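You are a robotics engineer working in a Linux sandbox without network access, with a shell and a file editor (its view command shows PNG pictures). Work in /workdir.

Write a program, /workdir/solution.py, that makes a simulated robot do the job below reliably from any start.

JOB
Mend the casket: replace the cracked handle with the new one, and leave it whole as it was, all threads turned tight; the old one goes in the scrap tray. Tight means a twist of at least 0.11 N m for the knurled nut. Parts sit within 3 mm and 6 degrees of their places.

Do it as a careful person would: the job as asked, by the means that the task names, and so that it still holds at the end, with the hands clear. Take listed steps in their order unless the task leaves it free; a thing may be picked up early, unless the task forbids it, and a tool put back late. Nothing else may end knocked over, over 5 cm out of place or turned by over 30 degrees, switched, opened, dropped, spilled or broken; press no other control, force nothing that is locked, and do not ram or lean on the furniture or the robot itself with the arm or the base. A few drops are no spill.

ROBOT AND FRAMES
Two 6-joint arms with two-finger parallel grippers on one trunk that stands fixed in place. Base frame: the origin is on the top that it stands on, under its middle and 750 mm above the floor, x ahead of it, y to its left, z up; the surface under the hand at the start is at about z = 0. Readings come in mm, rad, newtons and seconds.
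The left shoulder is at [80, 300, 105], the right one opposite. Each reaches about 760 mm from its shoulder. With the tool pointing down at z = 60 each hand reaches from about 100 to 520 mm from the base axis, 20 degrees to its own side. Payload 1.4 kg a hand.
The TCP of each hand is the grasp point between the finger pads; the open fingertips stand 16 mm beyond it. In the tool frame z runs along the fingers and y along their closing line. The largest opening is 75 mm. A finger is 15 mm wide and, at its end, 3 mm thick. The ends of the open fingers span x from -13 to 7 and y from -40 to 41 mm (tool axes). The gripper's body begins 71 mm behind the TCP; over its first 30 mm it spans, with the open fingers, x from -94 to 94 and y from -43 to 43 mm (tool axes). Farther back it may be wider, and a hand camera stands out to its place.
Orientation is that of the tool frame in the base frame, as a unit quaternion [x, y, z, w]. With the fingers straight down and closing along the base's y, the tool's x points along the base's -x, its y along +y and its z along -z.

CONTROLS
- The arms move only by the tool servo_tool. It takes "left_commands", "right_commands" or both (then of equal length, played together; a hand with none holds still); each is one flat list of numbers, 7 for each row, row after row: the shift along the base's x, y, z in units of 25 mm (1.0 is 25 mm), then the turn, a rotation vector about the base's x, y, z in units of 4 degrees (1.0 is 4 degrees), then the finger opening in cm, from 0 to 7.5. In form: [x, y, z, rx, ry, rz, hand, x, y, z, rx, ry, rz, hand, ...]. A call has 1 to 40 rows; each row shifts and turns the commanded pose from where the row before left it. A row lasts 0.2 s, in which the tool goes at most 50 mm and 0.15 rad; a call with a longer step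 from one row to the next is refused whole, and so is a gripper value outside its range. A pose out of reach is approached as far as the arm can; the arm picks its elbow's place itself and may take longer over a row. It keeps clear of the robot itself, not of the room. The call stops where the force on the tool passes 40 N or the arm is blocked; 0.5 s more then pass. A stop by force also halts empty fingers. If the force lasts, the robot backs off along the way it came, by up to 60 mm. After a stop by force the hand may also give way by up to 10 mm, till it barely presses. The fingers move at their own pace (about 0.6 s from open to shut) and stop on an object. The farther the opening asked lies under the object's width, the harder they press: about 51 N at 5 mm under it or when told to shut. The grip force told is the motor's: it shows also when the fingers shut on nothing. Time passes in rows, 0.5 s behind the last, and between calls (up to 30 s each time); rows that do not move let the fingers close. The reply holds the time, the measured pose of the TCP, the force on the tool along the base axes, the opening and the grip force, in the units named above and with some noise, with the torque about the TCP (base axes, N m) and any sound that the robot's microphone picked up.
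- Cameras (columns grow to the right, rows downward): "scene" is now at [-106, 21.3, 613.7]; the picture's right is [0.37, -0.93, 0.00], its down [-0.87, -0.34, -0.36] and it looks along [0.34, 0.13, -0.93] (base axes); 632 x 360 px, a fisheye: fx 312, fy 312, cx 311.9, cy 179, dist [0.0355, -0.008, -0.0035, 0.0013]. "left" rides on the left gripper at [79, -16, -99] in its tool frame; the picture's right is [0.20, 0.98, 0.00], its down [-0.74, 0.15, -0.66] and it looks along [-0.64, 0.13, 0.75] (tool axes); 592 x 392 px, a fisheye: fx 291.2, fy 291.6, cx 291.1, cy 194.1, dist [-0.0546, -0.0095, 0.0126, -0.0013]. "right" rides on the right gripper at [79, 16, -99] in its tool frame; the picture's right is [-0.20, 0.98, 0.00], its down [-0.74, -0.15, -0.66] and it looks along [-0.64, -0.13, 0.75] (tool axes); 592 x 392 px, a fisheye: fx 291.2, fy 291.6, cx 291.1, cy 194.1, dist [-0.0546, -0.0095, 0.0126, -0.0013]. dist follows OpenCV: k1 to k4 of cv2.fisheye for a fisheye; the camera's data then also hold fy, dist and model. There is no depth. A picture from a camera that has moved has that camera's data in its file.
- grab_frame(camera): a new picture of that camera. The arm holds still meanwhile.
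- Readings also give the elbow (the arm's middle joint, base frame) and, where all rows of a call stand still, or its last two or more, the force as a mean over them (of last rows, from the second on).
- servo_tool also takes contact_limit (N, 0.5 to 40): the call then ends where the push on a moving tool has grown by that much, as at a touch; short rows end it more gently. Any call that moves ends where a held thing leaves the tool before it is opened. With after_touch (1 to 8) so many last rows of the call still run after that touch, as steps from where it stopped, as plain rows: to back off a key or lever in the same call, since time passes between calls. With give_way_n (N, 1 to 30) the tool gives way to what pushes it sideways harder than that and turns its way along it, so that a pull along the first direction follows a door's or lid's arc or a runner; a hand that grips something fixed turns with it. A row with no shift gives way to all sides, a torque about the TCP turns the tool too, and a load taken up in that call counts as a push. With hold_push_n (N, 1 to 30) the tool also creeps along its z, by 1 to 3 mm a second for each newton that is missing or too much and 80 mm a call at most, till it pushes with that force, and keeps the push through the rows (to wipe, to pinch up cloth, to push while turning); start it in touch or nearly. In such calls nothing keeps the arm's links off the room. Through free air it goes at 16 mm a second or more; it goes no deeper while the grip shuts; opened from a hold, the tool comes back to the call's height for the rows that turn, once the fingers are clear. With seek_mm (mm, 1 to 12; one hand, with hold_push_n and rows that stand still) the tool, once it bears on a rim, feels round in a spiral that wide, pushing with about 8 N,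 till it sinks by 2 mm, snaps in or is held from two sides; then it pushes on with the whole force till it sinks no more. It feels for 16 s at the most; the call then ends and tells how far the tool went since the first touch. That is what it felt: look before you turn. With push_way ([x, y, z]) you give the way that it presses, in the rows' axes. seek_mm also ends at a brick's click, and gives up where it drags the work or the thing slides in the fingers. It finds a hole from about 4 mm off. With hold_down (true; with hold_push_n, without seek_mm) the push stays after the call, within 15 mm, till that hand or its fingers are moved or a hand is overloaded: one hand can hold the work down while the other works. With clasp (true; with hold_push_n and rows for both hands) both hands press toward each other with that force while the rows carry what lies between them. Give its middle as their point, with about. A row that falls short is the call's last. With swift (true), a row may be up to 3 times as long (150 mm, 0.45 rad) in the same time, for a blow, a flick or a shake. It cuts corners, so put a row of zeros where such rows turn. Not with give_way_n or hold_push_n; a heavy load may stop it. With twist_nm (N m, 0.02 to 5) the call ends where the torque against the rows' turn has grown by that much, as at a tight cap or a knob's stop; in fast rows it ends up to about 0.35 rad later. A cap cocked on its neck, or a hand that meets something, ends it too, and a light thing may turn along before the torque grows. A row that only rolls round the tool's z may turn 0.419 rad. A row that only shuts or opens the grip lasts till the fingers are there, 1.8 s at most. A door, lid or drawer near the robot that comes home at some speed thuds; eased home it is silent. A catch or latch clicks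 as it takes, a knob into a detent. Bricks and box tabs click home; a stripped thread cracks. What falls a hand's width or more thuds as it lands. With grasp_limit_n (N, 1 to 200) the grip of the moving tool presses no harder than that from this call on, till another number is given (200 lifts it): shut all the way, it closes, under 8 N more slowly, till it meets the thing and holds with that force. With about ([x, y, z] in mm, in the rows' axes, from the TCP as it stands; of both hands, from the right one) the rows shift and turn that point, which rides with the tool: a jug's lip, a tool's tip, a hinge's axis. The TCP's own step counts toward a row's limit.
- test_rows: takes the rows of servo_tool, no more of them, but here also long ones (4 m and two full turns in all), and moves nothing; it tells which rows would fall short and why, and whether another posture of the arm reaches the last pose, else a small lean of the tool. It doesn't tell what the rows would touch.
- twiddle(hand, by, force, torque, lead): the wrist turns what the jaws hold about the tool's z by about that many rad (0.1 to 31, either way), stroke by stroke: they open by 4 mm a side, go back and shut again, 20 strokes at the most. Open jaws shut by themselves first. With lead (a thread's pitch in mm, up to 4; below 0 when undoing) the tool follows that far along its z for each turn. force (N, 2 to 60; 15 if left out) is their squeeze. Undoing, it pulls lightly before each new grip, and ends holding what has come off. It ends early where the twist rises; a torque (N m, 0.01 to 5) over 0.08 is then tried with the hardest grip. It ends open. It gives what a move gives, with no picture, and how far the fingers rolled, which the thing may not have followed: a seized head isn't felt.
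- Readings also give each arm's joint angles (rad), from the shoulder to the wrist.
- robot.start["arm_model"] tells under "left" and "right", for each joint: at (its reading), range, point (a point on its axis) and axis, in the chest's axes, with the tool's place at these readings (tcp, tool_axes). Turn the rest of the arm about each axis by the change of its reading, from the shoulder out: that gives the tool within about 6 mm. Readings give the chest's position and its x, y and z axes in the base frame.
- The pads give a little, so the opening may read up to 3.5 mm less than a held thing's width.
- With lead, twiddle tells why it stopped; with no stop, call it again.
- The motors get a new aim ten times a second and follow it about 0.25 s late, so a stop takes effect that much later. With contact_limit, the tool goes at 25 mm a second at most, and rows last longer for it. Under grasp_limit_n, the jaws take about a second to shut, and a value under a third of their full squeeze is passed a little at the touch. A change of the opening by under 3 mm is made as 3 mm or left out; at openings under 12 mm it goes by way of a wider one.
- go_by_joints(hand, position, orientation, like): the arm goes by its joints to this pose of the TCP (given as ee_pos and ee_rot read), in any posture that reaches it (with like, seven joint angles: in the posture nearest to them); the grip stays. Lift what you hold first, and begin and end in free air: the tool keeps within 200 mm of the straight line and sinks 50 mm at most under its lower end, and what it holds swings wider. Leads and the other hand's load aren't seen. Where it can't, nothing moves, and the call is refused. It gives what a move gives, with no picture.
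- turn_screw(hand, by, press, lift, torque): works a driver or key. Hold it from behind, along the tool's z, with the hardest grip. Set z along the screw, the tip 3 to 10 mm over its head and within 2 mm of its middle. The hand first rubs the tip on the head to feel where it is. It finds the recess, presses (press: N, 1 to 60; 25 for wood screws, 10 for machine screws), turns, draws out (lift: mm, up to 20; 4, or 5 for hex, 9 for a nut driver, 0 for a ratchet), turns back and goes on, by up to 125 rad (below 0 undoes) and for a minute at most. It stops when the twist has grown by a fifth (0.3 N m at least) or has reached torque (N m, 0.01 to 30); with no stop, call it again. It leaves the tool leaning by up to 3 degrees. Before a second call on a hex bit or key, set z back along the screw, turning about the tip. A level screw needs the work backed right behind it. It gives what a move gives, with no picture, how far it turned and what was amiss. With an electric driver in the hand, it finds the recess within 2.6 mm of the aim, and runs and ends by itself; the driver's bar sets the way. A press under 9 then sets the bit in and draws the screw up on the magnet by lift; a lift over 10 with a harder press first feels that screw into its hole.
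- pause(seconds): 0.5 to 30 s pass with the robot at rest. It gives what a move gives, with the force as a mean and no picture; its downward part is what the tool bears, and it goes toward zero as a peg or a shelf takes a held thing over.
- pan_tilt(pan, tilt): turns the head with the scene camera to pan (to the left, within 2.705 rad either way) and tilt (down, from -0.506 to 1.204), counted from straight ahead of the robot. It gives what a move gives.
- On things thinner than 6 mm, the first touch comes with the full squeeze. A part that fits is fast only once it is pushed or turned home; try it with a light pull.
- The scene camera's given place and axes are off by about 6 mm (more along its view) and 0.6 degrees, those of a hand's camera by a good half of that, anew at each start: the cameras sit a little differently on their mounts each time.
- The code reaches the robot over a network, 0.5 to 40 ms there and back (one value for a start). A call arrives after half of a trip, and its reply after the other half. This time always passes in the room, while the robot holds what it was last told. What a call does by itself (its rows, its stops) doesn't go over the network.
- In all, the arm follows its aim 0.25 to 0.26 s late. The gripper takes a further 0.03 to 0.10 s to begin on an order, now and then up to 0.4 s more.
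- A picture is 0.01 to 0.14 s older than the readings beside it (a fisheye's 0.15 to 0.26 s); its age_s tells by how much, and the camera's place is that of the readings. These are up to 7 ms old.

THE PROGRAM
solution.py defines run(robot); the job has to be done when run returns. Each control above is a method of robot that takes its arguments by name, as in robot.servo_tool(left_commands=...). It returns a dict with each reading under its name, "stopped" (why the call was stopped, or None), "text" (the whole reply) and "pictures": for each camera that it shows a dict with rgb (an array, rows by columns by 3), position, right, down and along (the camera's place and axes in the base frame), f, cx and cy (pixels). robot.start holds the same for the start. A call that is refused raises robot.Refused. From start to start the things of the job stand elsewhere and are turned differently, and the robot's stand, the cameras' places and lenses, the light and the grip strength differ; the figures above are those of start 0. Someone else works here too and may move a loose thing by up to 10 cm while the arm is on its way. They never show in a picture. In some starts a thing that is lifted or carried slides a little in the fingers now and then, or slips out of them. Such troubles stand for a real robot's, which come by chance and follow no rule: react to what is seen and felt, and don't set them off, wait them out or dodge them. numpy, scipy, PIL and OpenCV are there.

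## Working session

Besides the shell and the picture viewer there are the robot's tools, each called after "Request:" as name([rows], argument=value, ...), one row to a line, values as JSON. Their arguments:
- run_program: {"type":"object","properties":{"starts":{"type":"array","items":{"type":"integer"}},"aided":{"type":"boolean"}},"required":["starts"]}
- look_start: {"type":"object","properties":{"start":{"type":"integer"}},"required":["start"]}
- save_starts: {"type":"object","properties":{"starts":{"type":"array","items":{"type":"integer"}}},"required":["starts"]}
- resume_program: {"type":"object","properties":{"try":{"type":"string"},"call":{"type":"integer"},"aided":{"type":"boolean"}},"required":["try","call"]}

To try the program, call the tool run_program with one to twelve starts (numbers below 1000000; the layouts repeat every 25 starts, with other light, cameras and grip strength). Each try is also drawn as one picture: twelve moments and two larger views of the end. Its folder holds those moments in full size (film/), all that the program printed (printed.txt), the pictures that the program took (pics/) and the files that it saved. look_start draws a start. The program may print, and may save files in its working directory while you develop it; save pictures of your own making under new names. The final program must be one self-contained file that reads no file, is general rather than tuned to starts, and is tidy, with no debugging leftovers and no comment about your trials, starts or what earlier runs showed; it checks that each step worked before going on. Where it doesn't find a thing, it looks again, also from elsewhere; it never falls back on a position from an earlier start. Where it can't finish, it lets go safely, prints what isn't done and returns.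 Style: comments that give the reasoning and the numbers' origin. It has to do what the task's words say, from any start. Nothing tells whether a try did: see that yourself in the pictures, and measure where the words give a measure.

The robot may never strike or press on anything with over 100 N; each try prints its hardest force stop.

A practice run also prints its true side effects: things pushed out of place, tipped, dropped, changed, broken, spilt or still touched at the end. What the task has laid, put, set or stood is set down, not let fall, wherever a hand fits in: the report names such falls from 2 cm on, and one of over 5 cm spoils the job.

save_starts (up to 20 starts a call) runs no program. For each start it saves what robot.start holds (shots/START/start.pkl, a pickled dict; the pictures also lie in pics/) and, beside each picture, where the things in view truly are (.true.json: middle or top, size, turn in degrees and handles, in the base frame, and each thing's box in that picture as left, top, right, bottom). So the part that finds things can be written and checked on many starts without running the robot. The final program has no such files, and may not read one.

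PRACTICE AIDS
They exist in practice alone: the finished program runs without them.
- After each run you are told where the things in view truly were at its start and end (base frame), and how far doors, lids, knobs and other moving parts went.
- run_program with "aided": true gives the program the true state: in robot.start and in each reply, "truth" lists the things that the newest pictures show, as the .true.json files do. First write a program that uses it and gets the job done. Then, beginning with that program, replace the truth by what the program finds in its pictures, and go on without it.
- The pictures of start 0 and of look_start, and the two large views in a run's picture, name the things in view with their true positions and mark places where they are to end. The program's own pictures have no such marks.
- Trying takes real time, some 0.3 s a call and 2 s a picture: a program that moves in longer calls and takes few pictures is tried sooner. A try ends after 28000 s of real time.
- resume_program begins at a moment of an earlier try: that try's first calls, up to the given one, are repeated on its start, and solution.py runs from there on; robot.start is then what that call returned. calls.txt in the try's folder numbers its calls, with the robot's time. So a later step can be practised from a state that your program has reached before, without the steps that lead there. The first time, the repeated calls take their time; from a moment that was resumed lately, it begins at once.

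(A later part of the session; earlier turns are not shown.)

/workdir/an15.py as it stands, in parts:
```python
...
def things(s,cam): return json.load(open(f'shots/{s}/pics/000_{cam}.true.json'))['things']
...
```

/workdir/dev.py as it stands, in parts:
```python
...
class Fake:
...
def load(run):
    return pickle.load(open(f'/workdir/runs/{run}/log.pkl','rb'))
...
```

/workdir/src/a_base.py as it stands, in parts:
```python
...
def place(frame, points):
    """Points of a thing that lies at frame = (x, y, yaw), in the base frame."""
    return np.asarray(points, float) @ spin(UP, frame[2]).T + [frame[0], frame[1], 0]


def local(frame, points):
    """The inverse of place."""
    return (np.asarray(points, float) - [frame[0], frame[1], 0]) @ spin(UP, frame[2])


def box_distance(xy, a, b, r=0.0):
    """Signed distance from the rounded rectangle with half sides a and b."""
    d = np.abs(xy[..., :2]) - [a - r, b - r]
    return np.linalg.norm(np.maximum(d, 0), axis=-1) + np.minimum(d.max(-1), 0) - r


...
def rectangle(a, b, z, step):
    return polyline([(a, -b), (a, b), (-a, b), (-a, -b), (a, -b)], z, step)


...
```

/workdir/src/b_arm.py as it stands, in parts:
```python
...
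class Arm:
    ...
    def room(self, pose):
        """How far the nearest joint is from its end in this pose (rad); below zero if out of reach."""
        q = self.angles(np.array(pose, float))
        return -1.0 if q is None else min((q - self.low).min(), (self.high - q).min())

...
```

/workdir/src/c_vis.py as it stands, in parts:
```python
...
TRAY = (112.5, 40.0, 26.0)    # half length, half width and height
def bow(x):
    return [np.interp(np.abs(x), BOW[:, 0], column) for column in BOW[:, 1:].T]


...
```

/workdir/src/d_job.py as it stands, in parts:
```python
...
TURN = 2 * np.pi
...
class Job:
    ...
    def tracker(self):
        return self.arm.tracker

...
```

```bash
cd /workdir && cat > an43.py <<'E'
from dev import *
st=pickle.load(open('runs/021_start7/state5.pkl','rb'))
job=Job(Fake(st['start']))
for a,v in zip(job.arms,st['arms']): a.eye,a.offsets,a.aim,a.opening,a.tracker.last,a.drift,a.band,a.tracker.state,a.tracker.cov=v
job.things=st['things']; print(job.things, job.arm.offsets, job.tracker.casket)
found=np.array([150.,264.5,1.41,0.7])
log=load('021_start7')
import collections
c=collections.Counter(); 
T=[(kw,r['text']) for n,kw,r in log if n=='test_rows']
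print(len(T), collections.Counter((list(k)[0],'short' in t) for k,t in T))
print([t for k,t in T if 'short' in t and 'left_commands' in k][5][:500])
print([t for k,t in T if 'short' in t and 'right_commands' in k][:1])
foot=job.arms[0].points[0,:2]; relays=[]
for distance, way in itertools.product((60, 90, 120), np.arange(0, TURN, 0.3)):
    relay = np.r_[place((*found[:2], way), [distance, 0, 0])[:2], found[2]]
    edge = place(relay, rectangle(94, 12, 0, 12)[0])
    if min(box_distance(local(job.tracker.casket, edge), 112, 60).min(),box_distance(local(job.things["tray"], edge), *TRAY[:2]).min()) > 18:
        relays.append((abs(np.linalg.norm(relay[:2] - foot) - 280) + 0.3 * distance, *relay))
print(np.array(sorted(relays))[:5])
for off in (0,28,46,60):
  for lean in (-0.3,-.15,0,0.15):
    print(off,lean,[round(job.arms[0].room(np.r_[place((*found[:2],found[2]-np.pi),[off,0,bow(off)[0]]),found[2]-np.pi,lean,tilt]),2) for tilt in (-.45,-.3,-.15,0,.15,.3)])
for off in (0,-28,-46):
  print('R',off,[round(job.arms[1].room(np.r_[place((*found[:2],found[2]),[off,0,bow(off)[0]]),found[2],lean,0]),2) for lean in (0,.15,.3,.45,.6)])
E
python3 an43.py
```

```text
{'casket': array([329.68, 118.96,   1.68]), 'tray': array([242.74, 424.41,   0.  ]), 'new handle': array([155.68, 262.96,   1.4 ])} [ 0.    0.01 -0.01  0.02  0.03 -0.03] [330.13 119.34  -1.46]
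1045 Counter({('left_commands', True): 904, ('right_commands', True): 139, ('left_commands', False): 2})
left hand would fall short: row 1, 2, 3, 4 (row 1: the arm would meet the robot's body; short by 50.0 mm and 0.873 rad; no clear posture reaches the last pose from here)
['right hand would fall short: row 1, 2, 3, 4 (row 1: the arm would meet the other arm; short by 123.0 mm and 0.332 rad; no clear posture reaches the last pose from here)']
[[116.55 195.36 153.4    1.41]
 [121.26 225.12 214.94   1.41]
 [126.26 207.12 194.95   1.41]
 [131.35 160.5  144.96   1.41]
 [135.31 184.02 181.18   1.41]]
0 -0.3 [np.float64(0.27), np.float64(0.32), np.float64(0.36), np.float64(0.39), np.float64(0.41), np.float64(0.39)]
0 -0.15 [np.float64(0.27), np.float64(0.32), np.float64(0.36), np.float64(0.39), np.float64(0.41), np.float64(0.36)]
0 0 [np.float64(0.26), np.float64(0.31), np.float64(0.36), np.float64(0.39), np.float64(0.4), np.float64(0.34)]
0 0.15 [np.float64(0.24), np.float64(0.29), np.float64(0.33), np.float64(0.36), np.float64(0.38), np.float64(0.33)]
28 -0.3 [np.float64(0.29), np.float64(0.34), np.float64(0.39), np.float64(0.43), np.float64(0.46), np.float64(0.46)]
28 -0.15 [np.float64(0.3), np.float64(0.36), np.float64(0.41), np.float64(0.45), np.float64(0.46), np.float64(0.41)]
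28 0 [np.float64(0.31), np.float64(0.37), np.float64(0.42), np.float64(0.46), np.float64(0.42), np.float64(0.37)]
28 0.15 [np.float64(0.3), np.float64(0.36), np.float64(0.41), np.float64(0.44), np.float64(0.38), np.float64(0.33)]
46 -0.3 [np.float64(0.32), np.float64(0.38), np.float64(0.44), np.float64(0.48), np.float64(0.52), np.float64(0.49)]
46 -0.15 [np.float64(0.35), np.float64(0.41), np.float64(0.47), np.float64(0.52), np.float64(0.48), np.float64(0.43)]
46 0 [np.float64(0.37), np.float64(0.43), np.float64(0.49), np.float64(0.48), np.float64(0.42), np.float64(0.37)]
46 0.15 [np.float64(0.37), np.float64(0.44), np.float64(0.5), np.float64(0.43), np.float64(0.37), np.float64(0.31)]
60 -0.3 [np.float64(0.36), np.float64(0.43), np.float64(0.49), np.float64(0.54), np.float64(0.56), np.float64(0.51)]
60 -0.15 [np.float64(0.4), np.float64(0.47), np.float64(0.53), np.float64(0.54), np.float64(0.48), np.float64(0.43)]
60 0 [np.float64(0.43), np.float64(0.5), np.float64(0.54), np.float64(0.47), np.float64(0.41), np.float64(0.36)]
60 0.15 [np.float64(0.44), np.float64(0.51), np.float64(0.48), np.float64(0.41), np.float64(0.35), np.float64(0.3)]
R 0 [-1.0, -1.0, -1.0, np.float64(0.47), np.float64(0.9)]
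R -28 [-1.0, -1.0, -1.0, np.float64(0.68), np.float64(1.0)]
R -46 [-1.0, -1.0, np.float64(0.43), np.float64(0.78), np.float64(1.09)]
```

```bash
cd /workdir && cat build.sh && wc -l src/*.py && cat src/a_base.py
```

```text
#!/bin/bash
# usage: build.sh [last step] [resume state file]
cd /workdir; cat src/[a-h]_*.py src/z_dev.py > solution.py
echo "LAST = ${1:-99}" >> solution.py
if [ -n "$2" ]; then echo "RESUME = '/workdir/$2'" >> solution.py; else echo "RESUME = None" >> solution.py; fi
python3 -m py_compile solution.py && rm -rf __pycache__; date
  239 src/a_base.py
  280 src/b_arm.py
  270 src/c_vis.py
  769 src/d_job.py
   51 src/z_dev.py
 1609 total
import itertools

import cv2
import numpy as np
from scipy.spatial.transform import Rotation

LID = 62.0                    # height of the lid's top
STITCH = (104.0, 52.0, 7.0)   # half sides and corner radius of the seam round the lid
STUD_X, STUD_TOP = 80.0, 84.0
SHANK = 70.0                  # below its thread a stud is plain, with a ledge that can hold up a part
TAB = 5.0                     # thickness of a handle's ends
PINCH = 11.0                  # things are held this far beyond the TCP, 5 mm short of the fingertips
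UP = np.array([0.0, 0.0, 1.0])


class Trouble(Exception):
    """A step did not work and could not be put right."""


# ---------------------------------------------------------------- geometry

def spin(axis, angle):
    """Rotation matrix about a unit axis."""
    x, y, z = axis
    cross = np.array([[0, -z, y], [z, 0, -x], [-y, x, 0]])
    return np.eye(3) + np.sin(angle) * cross + (1 - np.cos(angle)) * cross @ cross


def rotvec(matrix):
    return Rotation.from_matrix(matrix).as_rotvec()


def turned(vector):
    return Rotation.from_rotvec(vector).as_matrix()


def wrap(angle):
    return (angle + np.pi) % (2 * np.pi) - np.pi


def tool_axes(yaw, lean=0.0, tilt=0.0):
    """Fingers down and the camera facing along yaw; the tips lean that way and tilt to the left of it."""
    return spin(UP, yaw) @ spin((0, 1, 0), -lean) @ spin((1, 0, 0), tilt) @ np.diag([-1.0, 1.0, -1.0])


def place(frame, points):
    """Points of a thing that lies at frame = (x, y, yaw), in the base frame."""
    return np.asarray(points, float) @ spin(UP, frame[2]).T + [frame[0], frame[1], 0]


def local(frame, points):
    """The inverse of place."""
    return (np.asarray(points, float) - [frame[0], frame[1], 0]) @ spin(UP, frame[2])


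def box_distance(xy, a, b, r=0.0):
    """Signed distance from the rounded rectangle with half sides a and b."""
    d = np.abs(xy[..., :2]) - [a - r, b - r]
    return np.linalg.norm(np.maximum(d, 0), axis=-1) + np.minimum(d.max(-1), 0) - r


def circle(radius, z, count, x=0.0):
    """Points and tangents of a level circle, anticlockwise."""
    angle = (np.arange(count) + 0.5) * 2 * np.pi / count
    c, s = np.cos(angle), np.sin(angle)
    return np.c_[x + radius * c, radius * s, 0 * c + z], np.c_[-s, c, 0 * c]


def polyline(corners, z, step):
    """Points and tangents along level straight edges, keeping half a step off the corners."""
    points, tangents = [], []
    corners = np.c_[corners, np.full(len(corners), z)]
    for a, b in zip(corners, corners[1:]):
        count = max(round(np.linalg.norm(b - a) / step), 1)
        points += [a + (b - a) * (k + 0.5) / count for k in range(count)]
        tangents += [(b - a) / np.linalg.norm(b - a)] * count
    return np.array(points), np.array(tangents)


def rectangle(a, b, z, step):
    return polyline([(a, -b), (a, b), (-a, b), (-a, -b), (a, -b)], z, step)


def silhouette(points, tangents, eye):
    """The outline of a prism with this top: where the eye sees a wall from outside, it runs along the wall's foot."""
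    facing = ((eye - points) * np.cross(tangents, UP)).sum(1) > 0
    return np.c_[points[:, :2], np.where(facing, 0, points[:, 2])], tangents


def join(*outlines):
    return tuple(np.vstack(each) for each in zip(*outlines))


# ---------------------------------------------------------------- pictures

class View:
    """One fisheye picture, with the pose that its camera is believed to have."""

    def __init__(self, picture):
        self.rgb = picture["rgb"].astype(np.float32)
        self.focal = np.array([picture["f"], picture["fy"]])
        self.centre = np.array([picture["cx"], picture["cy"]])
        self.dist = np.array(picture["dist"])
        self.pos = np.array(picture["position"], float)
        axes = np.array([picture["right"], picture["down"], picture["along"]]).T
        self.axes = Rotation.from_matrix(axes).as_matrix()
        # Hue as log(red / green) and log(green / blue): free of shade, and of the colour cast once the
        # grey bench is taken as neutral.
        logs = np.log(cv2.GaussianBlur(self.rgb, (0, 0), 0.7) + 6)
        hue = logs[..., :2] - logs[..., 1:]
        grey = (np.abs(hue).max(2) < 0.17) & (self.rgb[..., 1] > 70)
        self.red, self.yellow = np.moveaxis(hue - (np.median(hue[grey], 0) if grey.any() else 0), 2, 0)
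        self.light = logs[..., 1] - (np.median(logs[..., 1][grey]) if grey.any() else 4.8)
        # 1 where the picture shows the room: the lens ends 1.12 rad off its axis.
        radius = np.linalg.norm(np.indices(self.light.shape)[::-1].transpose(1, 2, 0) - self.centre, axis=2)
        self.clear = (radius < 1.12 * self.stretch(1.12) * self.focal[0]).astype(np.float32)

    def share(self, colour):
        """How surely each pixel has the colour, 0 to 1. Ramps end short of the things' own hues."""
        def ramp(value, low, high):
            return np.clip((value - low) / (high - low), 0, 1).astype(np.float32)

        red, yellow = self.red, self.yellow
        if colour == "green":     # the casket: -0.15 to -0.29, 0.13
            return ramp(yellow - red, 0.1, 0.22) * ramp(red, -0.02, -0.08)
        if colour == "tan":       # the new handle: 0.40, 0.55
            return ramp(np.minimum(red / 0.4, yellow / 0.55), 0.15, 0.85)
        if colour == "red":       # the tray: 0.8, 0.1
            return ramp(red - yellow, 0.1, 0.6)
        if colour == "brass":     # the nuts: 0.2, over 0.6
            return ramp(yellow - np.abs(red), 0.2, 0.45) * ramp(red, -0.08, 0.02)
        # the cracked handle: 0.19, 0.18 and half as bright as the bench
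        return ramp(np.minimum(red, yellow), 0.04, 0.12) * ramp(red, 0.5, 0.35) * ramp(self.light, -0.15, -0.4)

    def stretch(self, angle):
        return np.polyval([*self.dist[::-1], 1.0], angle * angle)

    def pixels(self, points):
        p = (np.asarray(points, float) - self.pos) @ self.axes
        radius = np.hypot(p[..., 0], p[..., 1]) + 1e-9
        angle = np.minimum(np.arctan2(radius, p[..., 2]), 1.4)   # the lens formula folds over farther out
        return p[..., :2] * (angle * self.stretch(angle) / radius)[..., None] * self.focal + self.centre

    def rays(self, pixels):
        """Unit rays in the camera's own axes."""
        m = (np.asarray(pixels, float) - self.centre) / self.focal
        radius = np.hypot(m[..., 0], m[..., 1]) + 1e-9
        angle = radius
        for _ in range(8):
            angle = radius / self.stretch(angle)
        return np.concatenate([m * (np.sin(angle) / radius)[..., None], np.cos(angle)[..., None]], -1)

    def hit(self, rays, z):
        """Where the rays meet the level plane at height z (far away if they don't)."""
        d = rays @ self.axes.T
        return self.pos + d * ((z - self.pos[2]) / np.minimum(d[..., 2], -1e-3))[..., None]


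def sample(image, pixels):
    """Interpolated values of an image at an array of pixels; zero outside it."""
    shape = pixels.shape[:-1]
    flat = pixels.reshape(-1, 2).astype(np.float32)
    grid = np.resize(flat, (len(flat) // 256 + 1, 256, 2))
    values = cv2.remap(image, grid[..., 0], grid[..., 1], cv2.INTER_LINEAR)
    return values.reshape(-1, *image.shape[2:])[:len(flat)].reshape(shape + image.shape[2:])


def peak(profiles, offsets):
    """Offset and height of each row's highest value, refined by a parabola."""
    rows = np.arange(len(profiles))
    i = np.clip(profiles.argmax(1), 1, len(offsets) - 2)
    a, b, c = (profiles[rows, i + k] for k in (-1, 0, 1))
    shift = np.clip(0.5 * (a - c) / np.minimum(a - 2 * b + c, -1e-6), -1, 1)
    return offsets[i] + shift * (offsets[1] - offsets[0]), b


def robust_fit(residuals, mean, cov, start, scale, rounds=3):
    """Gauss-Newton with Cauchy weights and a Gaussian prior; gives the estimate and its covariance."""
    info = np.linalg.inv(cov)
    steps = 1e-3 * np.sqrt(np.diag(cov))
    x = np.array(start, float)
    for _ in range(rounds):
        r = residuals(x)
        jac = np.array([(residuals(x + h * e) - r) / h for h, e in zip(steps, np.eye(len(x)))]).T
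        weight = 1 / (scale ** 2 + r ** 2)
        total = jac.T @ (weight[:, None] * jac) + info
        x -= np.linalg.solve(total, jac.T @ (weight * r) + info @ (x - mean))
    return x, np.linalg.inv(total)


def search(view, image, inside, outside, centre, span, yaws, cell=3.0):
    """Tries a shape at every place within span of centre: the image is to be high at the inside points
    and low at the outside ones. Gives the best frame (x, y, yaw) and the difference of the two means."""
    points = np.vstack([inside, outside])
    weights = np.r_[np.full(len(inside), 1 / len(inside)), np.full(len(outside), -1 / max(len(outside), 1))]
    rim = int(np.linalg.norm(points[:, :2], axis=1).max() / cell) + 1
    nx, ny = (2 * (np.ones(2) * span // cell) + 1).astype(int)
    grid = np.mgrid[-rim:nx + rim, -rim:ny + rim].transpose(1, 2, 0) - [nx // 2, ny // 2]
    grid = grid * cell + centre[:2]
    maps = {z: sample(image, view.pixels(np.dstack([grid, np.full(grid.shape[:2], z)]))) for z in set(points[:, 2])}
    best = (None, -1.0)
    for yaw in yaws:
        score = np.zeros((nx, ny), np.float32)
        cells = np.round(place((0, 0, yaw), points)[:, :2] / cell).astype(int) + rim
        for (i, j), z, weight in zip(cells, points[:, 2], weights):
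            score += np.float32(weight) * maps[z][i:i + nx, j:j + ny]
        i, j = np.unravel_index(score.argmax(), score.shape)
        if score[i, j] > best[1]:
            best = (np.r_[grid[i + rim, j + rim], yaw], float(score[i, j]))
    return best


def fit_outline(view, image, outline, start, spread, reaches, floor):
    """Moves outline(x) -> (points, tangents) onto the image's edges; x is expected within spread of start.

    The image is to fall outward across the outline (a colour image: to change), by more than floor for each
    pixel. Gives x and, for each point, whether such an edge lies on it and whether the point is in sight at all.
    """
    x = np.array(start, float)
    for reach in reaches:
        points, tangents = outline(x)
        edge = view.pixels(points)
        along = view.pixels(points + 0.01 * tangents) - edge
        normal = along[:, ::-1] * [-1, 1] / (np.linalg.norm(along, axis=1)[:, None] + 1e-12)
        offsets = np.arange(-reach, reach + 0.1, 0.5)
        slopes = np.gradient(sample(image, edge[:, None] + offsets[:, None] * normal[:, None]), 0.5, axis=1)
        shift, slope = peak(-slopes if image.ndim == 2 else np.linalg.norm(slopes, axis=2), offsets)
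        shown = sample(view.clear, edge) > 0.99
        good = (sample(view.clear, edge + (shift + 1)[:, None] * normal) > 0.99) & shown
        good &= (slope > floor) & (np.abs(shift) < reach - 0.25)
        seen = edge + shift[:, None] * normal

        def residuals(x):
            return ((seen - view.pixels(outline(x)[0])) * normal).sum(1) * good

        x, _ = robust_fit(residuals, np.array(start, float), np.diag(spread) ** 2, x, reach / 8)
    return x, good & (np.abs(residuals(x)) < 0.8), shown
```

```bash
cd /workdir && cat src/b_arm.py
```

```text
# ---------------------------------------------------------------- the arms

class Arm:
    """One arm, steered joint by joint through the poses that servo_tool takes.

    A joint rests anywhere within a friction band round its aim, so the aim is put ahead of the wanted
    angle by that band. The true angles are the read ones plus offsets that the pictures tell.
    A pose is (x, y, z, yaw, lean, tilt): the pinch point, and the angles of tool_axes.
    """

    BAND = np.array([6, 18, 17, 12, 12, 16]) * 1e-3   # rad: how far each joint typically lags behind a slow aim
    JOINTS = [0, 1, 3, 4, 5, 6]                     # the third of the seven listed joints is a dummy
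    DITHER = np.array([35, -30, 26, -22, 19, -16, 13, -10, 0]) * 1e-3   # from well over the band down to nothing

    def __init__(self, robot, side):
        self.robot, self.side = robot, side
        start = robot.start
        model = start["arm_model"][side]
        chest, axes = np.array(start["chest position"]), np.array(start["chest axes"]).T
        self.zero = np.array(model["at"])[self.JOINTS]
        self.low, self.high = np.array(model["range"])[self.JOINTS].T
        self.points = np.array(model["point"])[self.JOINTS] @ axes.T + chest
        self.hinges = np.array(model["axis"])[self.JOINTS] @ axes.T
        self.hinges /= np.linalg.norm(self.hinges, axis=1)[:, None]
        self.zero_pos = axes @ model["tcp"] + chest
        self.zero_axes = Rotation.from_matrix(axes @ np.array(model["tool_axes"]).T).as_matrix()
        self.offsets = np.zeros(6)
        self.band = np.array([-self.BAND, self.BAND])   # going down and up; they change with the posture
        self.drift = np.zeros(3)
        self.eye = None
        self.tracker = Tracker(self)
        self.read(start)
        self.aim = self.q.copy()
        self.astray = False
        self.opening = 75.0

    def forward(self, q, ahead=0.0):
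        """The point that far ahead of the TCP, the tool's axes and the Jacobian at these joint angles."""
        turn, shift = np.eye(3), np.zeros(3)
        hinges, points = [], []
        for hinge, point, angle in zip(self.hinges, self.points, q - self.zero):
            hinges.append(turn @ hinge)
            points.append(turn @ point + shift)
            step = spin(hinge, angle)
            shift = shift + turn @ (point - step @ point)
            turn = turn @ step
        axes = turn @ self.zero_axes
        pos = turn @ self.zero_pos + shift + ahead * axes[:, 2]
        hinges = np.array(hinges)
        return pos, axes, np.vstack([np.cross(hinges, pos - points).T, hinges.T])

    def bearing(self, point):
        """The direction in which a point lies from the arm's foot."""
        return np.arctan2(point[1] - self.points[0, 1], point[0] - self.points[0, 0])

    def angles(self, pose, near=None):
        """The joint readings at which the tool truly has this pose, or None."""
        if near is None:
            bearing = self.bearing(pose)
            near = np.r_[-bearing, self.zero[1:5], pose[3] - bearing]
        q, axes = near + self.offsets, tool_axes(*pose[3:])
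        scale = np.array([1, 1, 1, 200, 200, 200])   # a turn counts like a shift at 200 mm
        for _ in range(20):
            p, a, jac = self.forward(q, PINCH)
            error = np.r_[pose[:3] - p, rotvec(axes @ a.T)] * scale
            if np.linalg.norm(error) < 0.02:
                return q - self.offsets
            jac = jac * scale[:, None]
            step = np.linalg.solve(jac.T @ jac + 4 * np.eye(6), jac.T @ error)
            q += step * min(1, 0.5 / np.abs(step).max())
        return None

    def room(self, pose):
        """How far the nearest joint is from its end in this pose (rad); below zero if out of reach."""
        q = self.angles(np.array(pose, float))
        return -1.0 if q is None else min((q - self.low).min(), (self.high - q).min())

    def read(self, reply):
        """Takes in a reply. The angles come rounded to 0.1 degrees, so the finer TCP reading refines them."""
        self.reply = reply
        q = np.array(reply[self.side + "_joint angles"])[self.JOINTS]
        pos, axes, jac = self.forward(q)
        turn = Rotation.from_quat(reply[self.side + "_ee_rot"]).as_matrix() @ axes.T
        weight = np.r_[[1 / 0.1] * 3, [1 / 6e-4] * 9]
        error = np.r_[reply[self.side + "_ee_pos"] - pos, rotvec(turn), np.zeros(6)]
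        system = np.vstack([jac, np.eye(6)])
        self.q = q + np.linalg.lstsq(system * weight[:, None], error * weight, rcond=None)[0]
        self.width = reply[self.side + "_gripper_width"]
        self.force = np.array(reply[self.side + "_ft_force"])
        self.moment = np.array(reply[self.side + "_moment"])

    def frame(self):
        """Where the pinch point truly is and how the tool is turned, as far as is known."""
        return self.forward(self.q + self.offsets, PINCH)[:2]

    def pose(self):
        point, axes = self.frame()
        yaw, pitch, tilt = Rotation.from_matrix(axes @ np.diag([-1.0, 1.0, -1.0])).as_euler("ZYX")
        return np.r_[point, self.bearing(point) + wrap(yaw - self.bearing(point)), -pitch, tilt]

    def rows(self, aims):
        pos, axes, _ = self.forward(self.aim)
        rows = []
        for aim in aims:
            p, a, _ = self.forward(aim)
            rows += [*(p - pos) / 25, *np.degrees(rotvec(a @ axes.T)) / 4, self.opening / 10]
            pos, axes = p, a
        return {self.side + "_commands": [float(v) for v in rows]}

    def send(self, aims, opening=None, **options):
        """Plays joint aims as rows. The first row after a lag may be long, hence swift."""
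        self.opening = self.opening if opening is None else opening
        for k in range(0, len(aims), 40):
            reply = self.robot.servo_tool(**self.rows(aims[k:k + 40]), swift=True, **options)
            self.read(reply)
            self.aim = np.array(aims[:k + 40][-1])
            if reply["stopped"] or "out of reach" in reply["text"]:
                self.aim, self.astray = self.q.copy(), True
                raise Trouble(f"the {self.side} arm was stopped: {reply['stopped'] or 'out of reach'}")

    def anchor(self):
        """After a stop nothing tells where the robot's aim lies, so in free air it is given a pose outright."""
        if self.astray:
            self.aim = self.q.copy()
            pos, axes, _ = self.forward(self.aim)
            self.read(self.robot.go_by_joints(hand=self.side, position=pos.tolist(),
                                              orientation=Rotation.from_matrix(axes).as_quat().tolist(),
                                              like=self.reply[self.side + "_joint angles"]))
            self.astray = False

    def clear(self, pose):
        """Whether the robot lets the arm have this pose and its aim lead it, without meeting its own body."""
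        q = self.angles(pose)
        aims = [q + 0.045 * np.array([0, 1, elbow, wrist, 0, 0]) for elbow in (-1, 1) for wrist in (-1, 1)]
        return "short" not in self.robot.test_rows(**self.rows(aims))["text"]

    def path(self, start, end, step, turn):
        """Joint angles along the straight way between two poses, eased in and out."""
        size = max(np.linalg.norm(end[:3] - start[:3]) / step, np.linalg.norm(end[3:] - start[3:]) / turn)
        count = int(np.ceil(size + min(size, 1)))
        speed = np.minimum(np.minimum(np.arange(1, count + 1), np.arange(count, 0, -1)), 2.0)
        path, q = [], None
        for t in np.cumsum(speed) / speed.sum():
            q = self.angles(start + t * (end - start), q)
            if q is None:
                raise Trouble(f"the {self.side} arm has no way to {np.round(end[:3])}")
            path.append(np.clip(q, self.low + 0.03, self.high - 0.03))
        return path

    def lead(self, path):
        """The aims that drag the joints along a path of angles."""
        aims, at, lead = [], self.q.copy(), np.clip(self.aim - self.q, *self.band)
        for q in path:
            moves = np.abs(q - at) > 1.2e-3
            lead = np.where(moves, np.where(q < at, *self.band), lead)
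            at = np.where(moves, q, at)
            aims.append(at + lead)
        # The wrist follows 0.1 s (half a row) later than the big joints, so it is sent that much earlier,
        # but not in the row before it starts: there the fingers may still have to open or shut.
        aims, steps = np.array(aims), np.diff([self.q, *path, path[-1]], axis=0)
        aims[:, 3:] += 0.48 * steps[1:, 3:] * steps[:-1].any(1)[:, None]
        return aims

    def follow(self, path, opening=None):
        """Goes along a path in free air, and learns from how the joints end how wide their bands are here."""
        way = path[-1] - [self.q, *path][max(len(path) - 3, 0)]
        way[5] = 0   # the roll is still creeping when a call ends
        self.send(self.lead(path), opening)
        for band, sign in zip(self.band, (-1, 1)):
            lag = sign * np.clip(sign * (self.aim - self.q), 0.003, 0.04)
            band += 0.5 * (lag - band) * (sign * way > 0.012)

    def move(self, *poses, opening=None, step=36.0, turn=0.11):
        """Goes through the poses on straight ways, by at most step mm and turn rad a row."""
        path, start = [], self.pose()
        for pose in np.array(poses, float):
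            path += self.path(start, pose, step, turn)
            start = pose
        if path:
            self.follow(path, opening)

    def grip(self, opening, force=200):
        """Opens or shuts the fingers where they are."""
        self.send([self.aim], opening, grasp_limit_n=force)

    def settle(self, pose, within=2.5, height=1.2, tries=3):
        """Edges all joints on until the tool is roughly at the pose; the shoulder alone mends the height."""
        for _ in range(tries):
            p, a, jac = self.forward(self.q + self.offsets, PINCH)
            error, turn = pose[:3] - p, rotvec(tool_axes(*pose[3:]) @ a.T)
            if np.linalg.norm(turn) < 0.016 and np.linalg.norm(error[:2]) < within:
                break
            step = np.linalg.solve(jac, np.r_[error, turn])
            step /= max(1, np.abs(step).max() / 0.05)
            lead, band = self.aim - self.q, np.where(step < 0, *self.band)
            ahead = band * np.clip(lead / band, 0.9, 2.0)   # a joint that has stuck is pushed harder
            self.send([self.q + np.where(np.abs(step) > 1.5e-3, step + ahead, np.clip(lead, *0.7 * self.band))] * 2)
        for _ in range(3):
            high = self.frame()[0][2] - pose[2]
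            if abs(high) > height:
                self.sink(high)

    def slack(self):
        """The aims at which no joint is about to move."""
        return self.q + self.band.mean(0)

    def nudge(self, point, shift, turn=0.0):
        """Shifts a point that rides with the tool sideways, and turns it about the vertical, by the wrist alone.

        Pushed slowly, a joint sticks and then jumps by up to 3 mm at the fingertips. Shaken ever more gently
        it comes to rest within 0.3 mm of the aim, but for a steady drift that is learnt here.
        """
        pinch, _, jac = self.forward(self.q + self.offsets, PINCH)
        moves = jac[:3, 3:] + np.cross(jac[3:, 3:].T, point - pinch).T
        system = np.vstack([moves[:2], STUD_X * jac[5, 3:]])
        goal = self.q[3:] + np.linalg.solve(system, [*shift[:2], STUD_X * turn])
        for _ in range(4):
            self.send([np.r_[self.slack()[:3], goal - self.drift + swing] for swing in self.DITHER])
            miss = self.q[3:] - goal
            self.drift = np.clip(self.drift + 0.7 * miss, -0.03, 0.03)
            if np.linalg.norm(system @ miss) < 0.35:
                return

    def descent(self, point):
        """How a point that rides with the tool moves for each radian that the shoulder lowers the arm."""
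        pinch, _, jac = self.forward(self.q + self.offsets, PINCH)
        return jac[:3, 1] + np.cross(jac[3:, 1], point - pinch)

    def sink(self, depth, point=None):
        """Lowers the pinch point or another (below 0: lifts it) by the shoulder alone; gives how far it went.

        The shoulder is about level with the lid, so this way is nearly vertical, while the other joints stay
        held by their friction. At 80 N m a radian, whatever is met gets a push of 4 to 7 N.
        """
        pinch, axes = self.frame()
        point = pinch if point is None else point
        rider, lever = axes.T @ (point - pinch), -self.descent(point)[2]
        sign, band = np.sign(depth), abs(self.band[int(depth > 0), 1])
        most = max(2 * band, 0.02) + 0.01 if depth > 0 else 0.06   # at rest it may stick twice as hard
        aims = np.tile(self.slack(), (int(abs(depth) / 2) + 2, 1))
        aims[:, 1] = self.q[1] + sign * band + np.linspace(0, depth / lever, len(aims))
        for _ in range(6):
            self.send(aims)
            pinch, axes = self.frame()
            went, lag = (point - pinch - axes @ rider)[2], sign * (self.aim[1] - self.q[1])
            note("sink", round(depth, 1), round(went, 1), "lag", round(lag * 1e3), "band", round(band * 1e3))
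            if sign * (depth - went) < 0.8 or lag > most - 0.002:
                break
            aims = aims[-1:]
            aims[0, 1] = self.q[1] + sign * min(lag + 0.006, most)
        return went

    def look(self):
        """A picture from the hand's camera, placed by the joint angles. The wrist needs a moment to come to rest."""
        self.read(self.robot.pause(seconds=0.5))
        view = View(self.robot.grab_frame(camera=self.side)["pictures"][self.side])
        self.mount(view, self.offsets)
        self.mask(view)
        return view

    def mount(self, view, offsets):
        pos, axes, _ = self.forward(self.q + offsets)
        view.pos, view.axes = pos + axes @ self.eye[0], axes @ self.eye[1]

    def fingers(self, opening):
        """Points all over each finger, from the pinch point in the tool's axes."""
        corners = FINGER + [0, opening / 2, -PINCH]
        cloud = corners[:, None, None] + np.linspace(0, 1, 6)[:, None] * (corners - corners[:, None])[:, :, None]
        return [cloud.reshape(-1, 3) * [1, sign, 1] for sign in (-1, 1)]

    def mask(self, view):
        """Marks what the fingers and, from row 300 on, the palm hide."""
        point, axes = self.frame()
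        for finger in self.fingers(self.width):
            hull = cv2.convexHull(view.pixels(finger @ axes.T + point).round().astype(np.int32))
            cv2.fillConvexPoly(view.clear, hull, 0)
        view.clear[300:] = 0
        view.clear = cv2.erode(view.clear, np.ones((5, 5)))
```

```bash
cd /workdir && cat src/c_vis.py
```

```text
# ---------------------------------------------------------------- the hand's camera and the fingers

# Corners of a finger's outline in the tool frame (x, distance out from the pad, z), triangulated from
# pictures at several openings, and the edges between them: (from, to, which finger, samples).
FINGER = np.array([[-52.99, 2.45, -38.0], [-6.61, -0.41, 13.59], [5.53, 0.49, 16.41], [6.16, 3.01, 13.5],
                   [6.36, 7.5, -12.37], [6.35, 22.92, -49.31], [6.6, 25.97, -61.4], [-45.0, 24.33, -62.7],
                   [4.26, 25.04, -68.0]])
FINGER_EDGES = [(0, 1, -1, 20), (1, 2, -1, 2), (2, 3, -1, 1), (3, 4, -1, 8), (4, 5, -1, 14), (5, 6, -1, 2),
                (6, 7, -1, 8), (8, 5, 1, 6), (5, 4, 1, 12), (4, 3, 1, 8), (3, 2, 1, 1), (2, 1, 1, 3), (1, 0, 1, 14)]


def find_eye(view, side, reply):
    """The camera's place and axes in the tool frame, from the outline of the open fingers; None if unsure."""
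    mirror = 1 if side == "left" else -1
    tool = Rotation.from_quat(reply[side + "_ee_rot"]).as_matrix()
    view.pos, view.axes = tool.T @ (view.pos - reply[side + "_ee_pos"]), tool.T @ view.axes
    half = [0, reply[side + "_gripper_width"] / 2, 0]
    points, tangents = [], []
    for a, b, finger, count in FINGER_EDGES:
        flip = [1, finger * mirror, 1]
        for t in np.arange(1, count + 1) / (count + 1):
            points.append((FINGER[a] + t * (FINGER[b] - FINGER[a]) + half) * flip)
            tangents.append((FINGER[b] - FINGER[a]) * flip * mirror)
    points, tangents = np.array(points), np.array(tangents)
    dark = -cv2.GaussianBlur(view.rgb.mean(2), (0, 0), 0.7)

    def outline(x):
        """The fingers as the camera would see them if it were shifted by x[:3] and turned by x[3:]."""
        return (points - x[:3] - view.pos) @ turned(x[3:]) + view.pos, tangents

    # The mount is off by up to about 10 mm: first try a grid of shifts for dark fingers on a lighter ground.
    along = view.pixels(points + 0.01 * tangents) - view.pixels(points)
    normal = along[:, ::-1] * [-1, 1] / np.linalg.norm(along, axis=1)[:, None]
    shifts = np.mgrid[-12:13:1.5, -8:9:1.0, -12:13:1.5].reshape(3, -1).T
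    edge = view.pixels(points - shifts[:, None])
    contrast = np.clip(sample(dark, edge - 2 * normal) - sample(dark, edge + 2 * normal), -15, 15).sum(1)
    x, on, _ = fit_outline(view, dark, outline, np.r_[shifts[contrast.argmax()], 0, 0, 0],
                           [3.5, 2.5, 3.5, 0.004, 0.004, 0.004], (5, 3, 2.5), 6)
    return (view.pos + x[:3], turned(x[3:]) @ view.axes) if on.mean() > 0.55 else None


# ---------------------------------------------------------------- the lid's stitches

def stitches(view):
    """Pixels on thin cream lines, their normals, and whether there is green to both sides."""
    smooth = cv2.GaussianBlur(np.log(view.rgb @ np.float32([0.7, 0.3, 0]) + 20), (0, 0), 1.0)
    gy, gx = np.gradient(smooth)
    xx, yy = cv2.Sobel(smooth, -1, 2, 0, ksize=1), cv2.Sobel(smooth, -1, 0, 2, ksize=1)
    xy = np.gradient(gx, axis=0)
    curve = (xx + yy) / 2 - np.hypot((xx - yy) / 2, xy)
    angle = 0.5 * np.arctan2(2 * xy, xx - yy) + np.pi / 2
    normal = np.dstack([np.cos(angle), np.sin(angle)])
    shift = normal * (-(gx * normal[..., 0] + gy * normal[..., 1]) / np.minimum(curve, -1e-6))[..., None]
    crest = (curve < -0.025) & (np.abs(shift).max(2) < 0.55)
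    pixels, normal = np.argwhere(crest)[:, ::-1] + shift[crest], normal[crest]
    colours = cv2.GaussianBlur(view.rgb, (0, 0), 0.7)
    sides = pixels + np.array([-3.2, 3.2])[:, None, None] * normal
    # Thread adds much red, less green and little blue; the gleam on the lid's edge adds all three alike.
    r, g, b = (sample(colours, pixels) - sample(colours, sides).mean(0)).T
    cream = (r > 8) & (g > 0.35 * r) & (b < 0.78 * r)
    green = sample(view.share("green"), sides).min(0) > 0.3
    return pixels[cream], normal[cream], green[cream]


class Tracker:
    """Kalman filter for the casket's frame (x, y, yaw) and an arm's joint offsets, fed by the lid's seam."""

    def __init__(self, arm):
        self.arm, self.last = arm, None
        self.state = np.zeros(9)
        # The hand is off by "2 to 6 degrees", and most of that lies in the wrist.
        self.cov = np.diag([1, 1, 1, 0.012, 0.02, 0.025, 0.05, 0.04, 0.04]) ** 2

    @property
    def casket(self):
        return self.state[:3]

    def guess(self, casket):
        """Forgets where the casket was, in favour of a rough new place."""
        self.state[:3] = casket
        self.cov[:3], self.cov[:, :3] = 0, 0
        self.cov[:3, :3] = np.diag([22, 22, 0.1]) ** 2

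    def update(self, view):
        """Takes in a picture; False if it doesn't show the lid about where it should be."""
        arm, seam = self.arm, stitches(view)
        # Sag changes the offsets a little with posture for good, and play by some 2.5 mrad for the moment.
        sag = 0 if self.last is None else 3e-4 + 0.002 * np.linalg.norm(arm.q - self.last)
        for pushed in (0.3, 3, 25):   # mm: the casket is light and creeps, or may have been moved
            cov = self.cov + np.diag([pushed, pushed, pushed / 150] + [sag] * 6) ** 2
            prior = cov + np.diag([0] * 3 + [0.0025] * 6) ** 2
            x, post, fits = self.fit(view, seam, self.state, prior)
            if fits:
                gain = cov @ np.linalg.inv(prior)
                self.state = self.state + gain @ (x - self.state)
                self.cov = cov + gain @ (post - prior) @ gain.T
                self.last, arm.offsets = arm.q, x[3:]
                break
        arm.mount(view, arm.offsets)
        return fits

    def fit(self, view, seam, mean, prior):
        """The casket's frame and the arm's offsets that lay the stitches on the seam, and whether they do."""
        arm, (pixels, normal, green) = self.arm, seam
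        rays = view.rays(pixels[:, None] + [[0, 0], [1, 0], [0, 1]])

        def on_lid(x, rays):
            arm.mount(view, x[3:])
            return local(x, view.hit(rays, LID))

        x = mean.copy()
        if np.trace(prior[:2, :2]) > 100:   # a coarse search first, so that the fit starts on the right lines
            arm.mount(view, x[3:])
            image = np.zeros(view.light.shape, np.float32)
            image[tuple(np.clip(pixels[green].round().astype(int), 0, np.array(image.shape[::-1]) - 1).T[::-1])] = 1
            image = cv2.GaussianBlur(cv2.dilate(image, np.ones((7, 7))), (0, 0), 2)
            x[:3], _ = search(view, image, rectangle(*STITCH[:2], LID, 6)[0], np.zeros((0, 3)), x, 44,
                              x[2] + np.arange(-0.15, 0.16, 0.03), 2.0)
        for gate, scale in ((14, 4), (8, 2), (4, 1), (2, 0.5), (1.2, 0.5)):   # pixels
            d = box_distance(on_lid(x, rays), *STITCH)
            slope = d[:, 1:] - d[:, :1]
            size = np.linalg.norm(slope, axis=1) + 1e-9   # mm for each pixel
            keep = (np.abs(d[:, 0]) < gate * size) & (np.abs((slope * normal).sum(1)) > 0.8 * size) & (size < 3)
            keep &= green | (gate < 5)
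            x, post = robust_fit(lambda x: box_distance(on_lid(x, rays[keep, 0]), *STITCH) / size[keep],
                                 mean, prior, x, scale)
        # A right fit has 300 to 800 pixels on the seam, few left over, and surprises by a chi square under 20.
        strays = green & (np.abs(d[:, 0]) > 2 * size) & (d[:, 0] < 4)
        surprise = (x - mean) @ np.linalg.solve(prior, x - mean)
        self.quality = keep.sum(), strays.sum(), surprise, np.sqrt(prior[0, 0])
        return x, post, keep.sum() > 200 and strays.sum() < 0.2 * keep.sum() and surprise < 30


# ---------------------------------------------------------------- the handles, the tray and the casket from afar

# Middle line of a handle's bow: distance from its middle, height, half width, half thickness.
BOW = np.array([[0, 28, 9, 7], [15, 27, 9, 7], [30, 23.5, 9, 6.5], [40, 19, 9, 6], [48, 13, 9, 5], [61, 3, 9, 2.5]])
TRAY = (112.5, 40.0, 26.0)    # half length, half width and height


def bow(x):
    return [np.interp(np.abs(x), BOW[:, 0], column) for column in BOW[:, 1:].T]


def spot(view, thing, centre, span, level=0.0):
    """Looks for a thing within span of centre; gives its frame, good to some 10 mm, or None."""
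    if thing == "casket":
        colour, need = "green", 0.45
        inside = np.vstack([rectangle(104, 52, LID, 20)[0], rectangle(70, 30, LID, 25)[0]])
        outside = np.vstack([rectangle(122, 70, z, 25)[0] for z in (0, LID)])
    elif thing == "tray":
        colour, need = "red", 0.35
        inside = np.vstack([rectangle(106, 34, TRAY[2], 15)[0], rectangle(80, 10, TRAY[2], 25)[0]])
        outside = np.vstack([rectangle(120, 48, z, 20)[0] for z in (0, TRAY[2])])
    else:
        colour, need = ("tan" if thing == "new handle" else "brown"), 0.5
        x = np.r_[-90.0:91:7.5, -90, 90]
        line = np.c_[x, 0 * x, np.round(bow(x)[0] / 6) * 6 + level]
        inside = np.vstack([line + [0, y, 0] for y in (-4, 4)])
        beyond = [[x, y, level + 6] for x in (-108, -101, 101, 108) for y in (-6, -2, 2, 6)]
        outside = np.vstack([line + [0, y, 0] for y in (-21, 21)] + [beyond])
    image = (view.share(colour) - 0.35) * view.clear   # what is hidden speaks neither for a place nor against it
    frame, score = search(view, image, inside, outside, np.array(centre, float), span, np.radians(np.arange(0, 180, 4)))
    spot.score = score
    return frame if score > need else None


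def handle_outline(view, origin, axes):
    """What the camera sees of a handle's edges: round its ends, the holes and the bow's flanks."""
    eye = (view.pos - origin) @ axes
    points, tangents = polyline([(63, -11.9), (93.9, -11.9), (93.9, 11.9), (63, 11.9)], TAB, 2.5)
    points, tangents = silhouette(*join((points, tangents), (points * [-1, -1, 1], tangents * [-1, -1, 1])), eye)
    for hole, round_it in (circle(3.9, TAB, 16, x) for x in (-STUD_X, STUD_X)):
        points, tangents = join((points, tangents), (hole, -round_it))
    x = np.arange(-36.0, 37, 4)
    z, width, depth = bow(x)
    middle = np.c_[x, 0 * x, z]
    along = np.gradient(middle, axis=0)
    across = np.cross(along, middle - eye)
    oval = np.c_[depth, width, depth]
    flank = across * oval ** 2 / np.linalg.norm(across * oval, axis=1)[:, None]
    points, tangents = join((points, tangents), (middle + flank, -along), (middle - flank, along))
    return points @ axes.T + origin, tangents @ axes.T


def fit_handle(view, origin, axes, spread, reaches, pivot=np.zeros(3)):
    """The new handle's pose near (origin, axes), and the share of its visible outline that was found.

    The spread is that of its shifts, and of its turns about the pivot.
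    """
    def pose(x):
        return origin + axes @ (x[:3] + pivot - turned(x[3:]) @ pivot), axes @ turned(x[3:])

    def outline(x):
        return handle_outline(view, *pose(x))

    # Red less blue is about 120 on the tan leather and near 0 on the bench and the lid alike. It doesn't tell
    # leather from a brass stud in the hole, so the last pixels are settled by all colours.
    colours = cv2.GaussianBlur(view.rgb, (0, 0), 0.6)
    x, _, _ = fit_outline(view, colours[..., 0] - colours[..., 2], outline, np.zeros(6), spread, reaches, 5)
    x, on, shown = fit_outline(view, colours, outline, x, spread, (2.5, 2), 7)
    return *pose(x), on.sum() / max(shown.sum(), 70)


def fit_tray(view, frame):
    """The tray's frame near a first guess, and the shares of its sides and of its better end that were found."""
    rim, along = silhouette(*rectangle(*TRAY, 4), local(frame, view.pos))
    side, end = np.abs(rim[:, 0]) < TRAY[0] - 8, np.abs(rim[:, 1]) < TRAY[1] - 8
    x, on, shown = fit_outline(view, view.share("red"), lambda x: (place(x, rim) + x[3] * UP, along @ spin(UP, x[2]).T),
                               np.r_[frame, 0], [8, 8, 0.05, 1], (20, 10, 5, 3), 0.05)
    ends = [(on & end)[rim[:, 0] * sign > 0].sum() / max((shown & end)[rim[:, 0] * sign > 0].sum(), 10) for sign in (-1, 1)]
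    return x[:3], on[side].sum() / max(shown[side].sum(), 40), max(ends)


def measure(view, thing, centre):
    """The frame and level of the tray or the new handle, which lies within 130 mm of centre; None if unsure."""
    frame = spot(view, thing, centre, 130)
    if frame is None:
        return None
    fits = []
    for shift in (0, -12, 12, -24, 24):   # the search is least sure lengthwise
        start = np.r_[place(frame, [shift, 0, 0])[:2], frame[2]]
        if thing == "tray":
            found, *shares = fit_tray(view, start)
            fits.append((min(shares), *found, 0.0))
        else:
            origin, axes, share = fit_handle(view, np.r_[start[:2], 0], spin(UP, start[2]),
                                             [5, 5, 2.5, 0.01, 0.01, 0.05], (12, 6, 3))
            fits.append((share, *origin[:2], np.arctan2(axes[1, 0], axes[0, 0]), origin[2]))
    share, *found = max(fits)
    note("measure", thing, round(spot.score, 2), round(share, 2), np.array(found))
    return np.array(found) if share > 0.65 else None


# ---------------------------------------------------------------- the nuts and collars

def find_discs(view, disc, guess, span, need=0.27):
    """Looks for nuts or for collars that lie level at the height of guess, within span of it.

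    Their tops mirror whatever is above, so brass or not is all that is asked of their colour: they are even rings
    that end in an edge outward and inward. From close by they score over 0.35 and other things under 0.25.
    Gives the middles of their undersides, the best first.
    """
    cell, rim = 0.5, 30
    half = int(span / cell)
    grid = np.mgrid[-half - rim:half + rim + 1, -half - rim:half + rim + 1, :1][..., 0].transpose(1, 2, 0) * cell
    pixels = view.pixels(grid + guess + disc.height * UP)
    colours = cv2.GaussianBlur(np.log(sample(view.rgb, pixels) + 20), (0, 0), 0.6)
    clear, brass = sample(view.clear, pixels), sample(view.share("brass"), pixels)

    def at(image, radius, angle):
        i, j = (rim + round(radius * f(angle) / cell) for f in (np.cos, np.sin))
        return image[i:i + 2 * half + 1, j:j + 2 * half + 1]

    def differ(a, b):
        return np.tanh(np.linalg.norm(a - b, axis=2) / 0.3)

    score, angles = 0, (np.arange(32) + 0.5) * np.pi / 16
    for radius, outward in ((disc.face, 0.75), (disc.bore, -0.75)):
        for angle in angles:
            beyond, edge, within = (at(colours, radius + k * outward, angle) for k in (1, -1, -3))
            score += at(clear, radius + outward, angle) * (differ(beyond, edge) - differ(edge, within)) / 64
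    suits = (np.mean([at(brass, 8, angle) for angle in angles], 0) > 0.5) == (disc.kind == "nut")
    tops = suits & (score > need) & (score == cv2.dilate(score, np.ones((41, 41))))
    find_discs.score = np.sort(score[tops])[::-1][:5] if tops.any() else score.max()
    steps, places = np.arange(-1, 2) * cell, []
    for i, j in sorted(np.argwhere(tops[1:-1, 1:-1]) + 1, key=lambda ij: -score[tuple(ij)]):
        fine = peak(np.array([score[i - 1:i + 2, j], score[i, j - 1:j + 2]]), steps)[0]
        places.append(guess + np.r_[(np.array([i, j]) - half) * cell + fine, 0])
    return places
```

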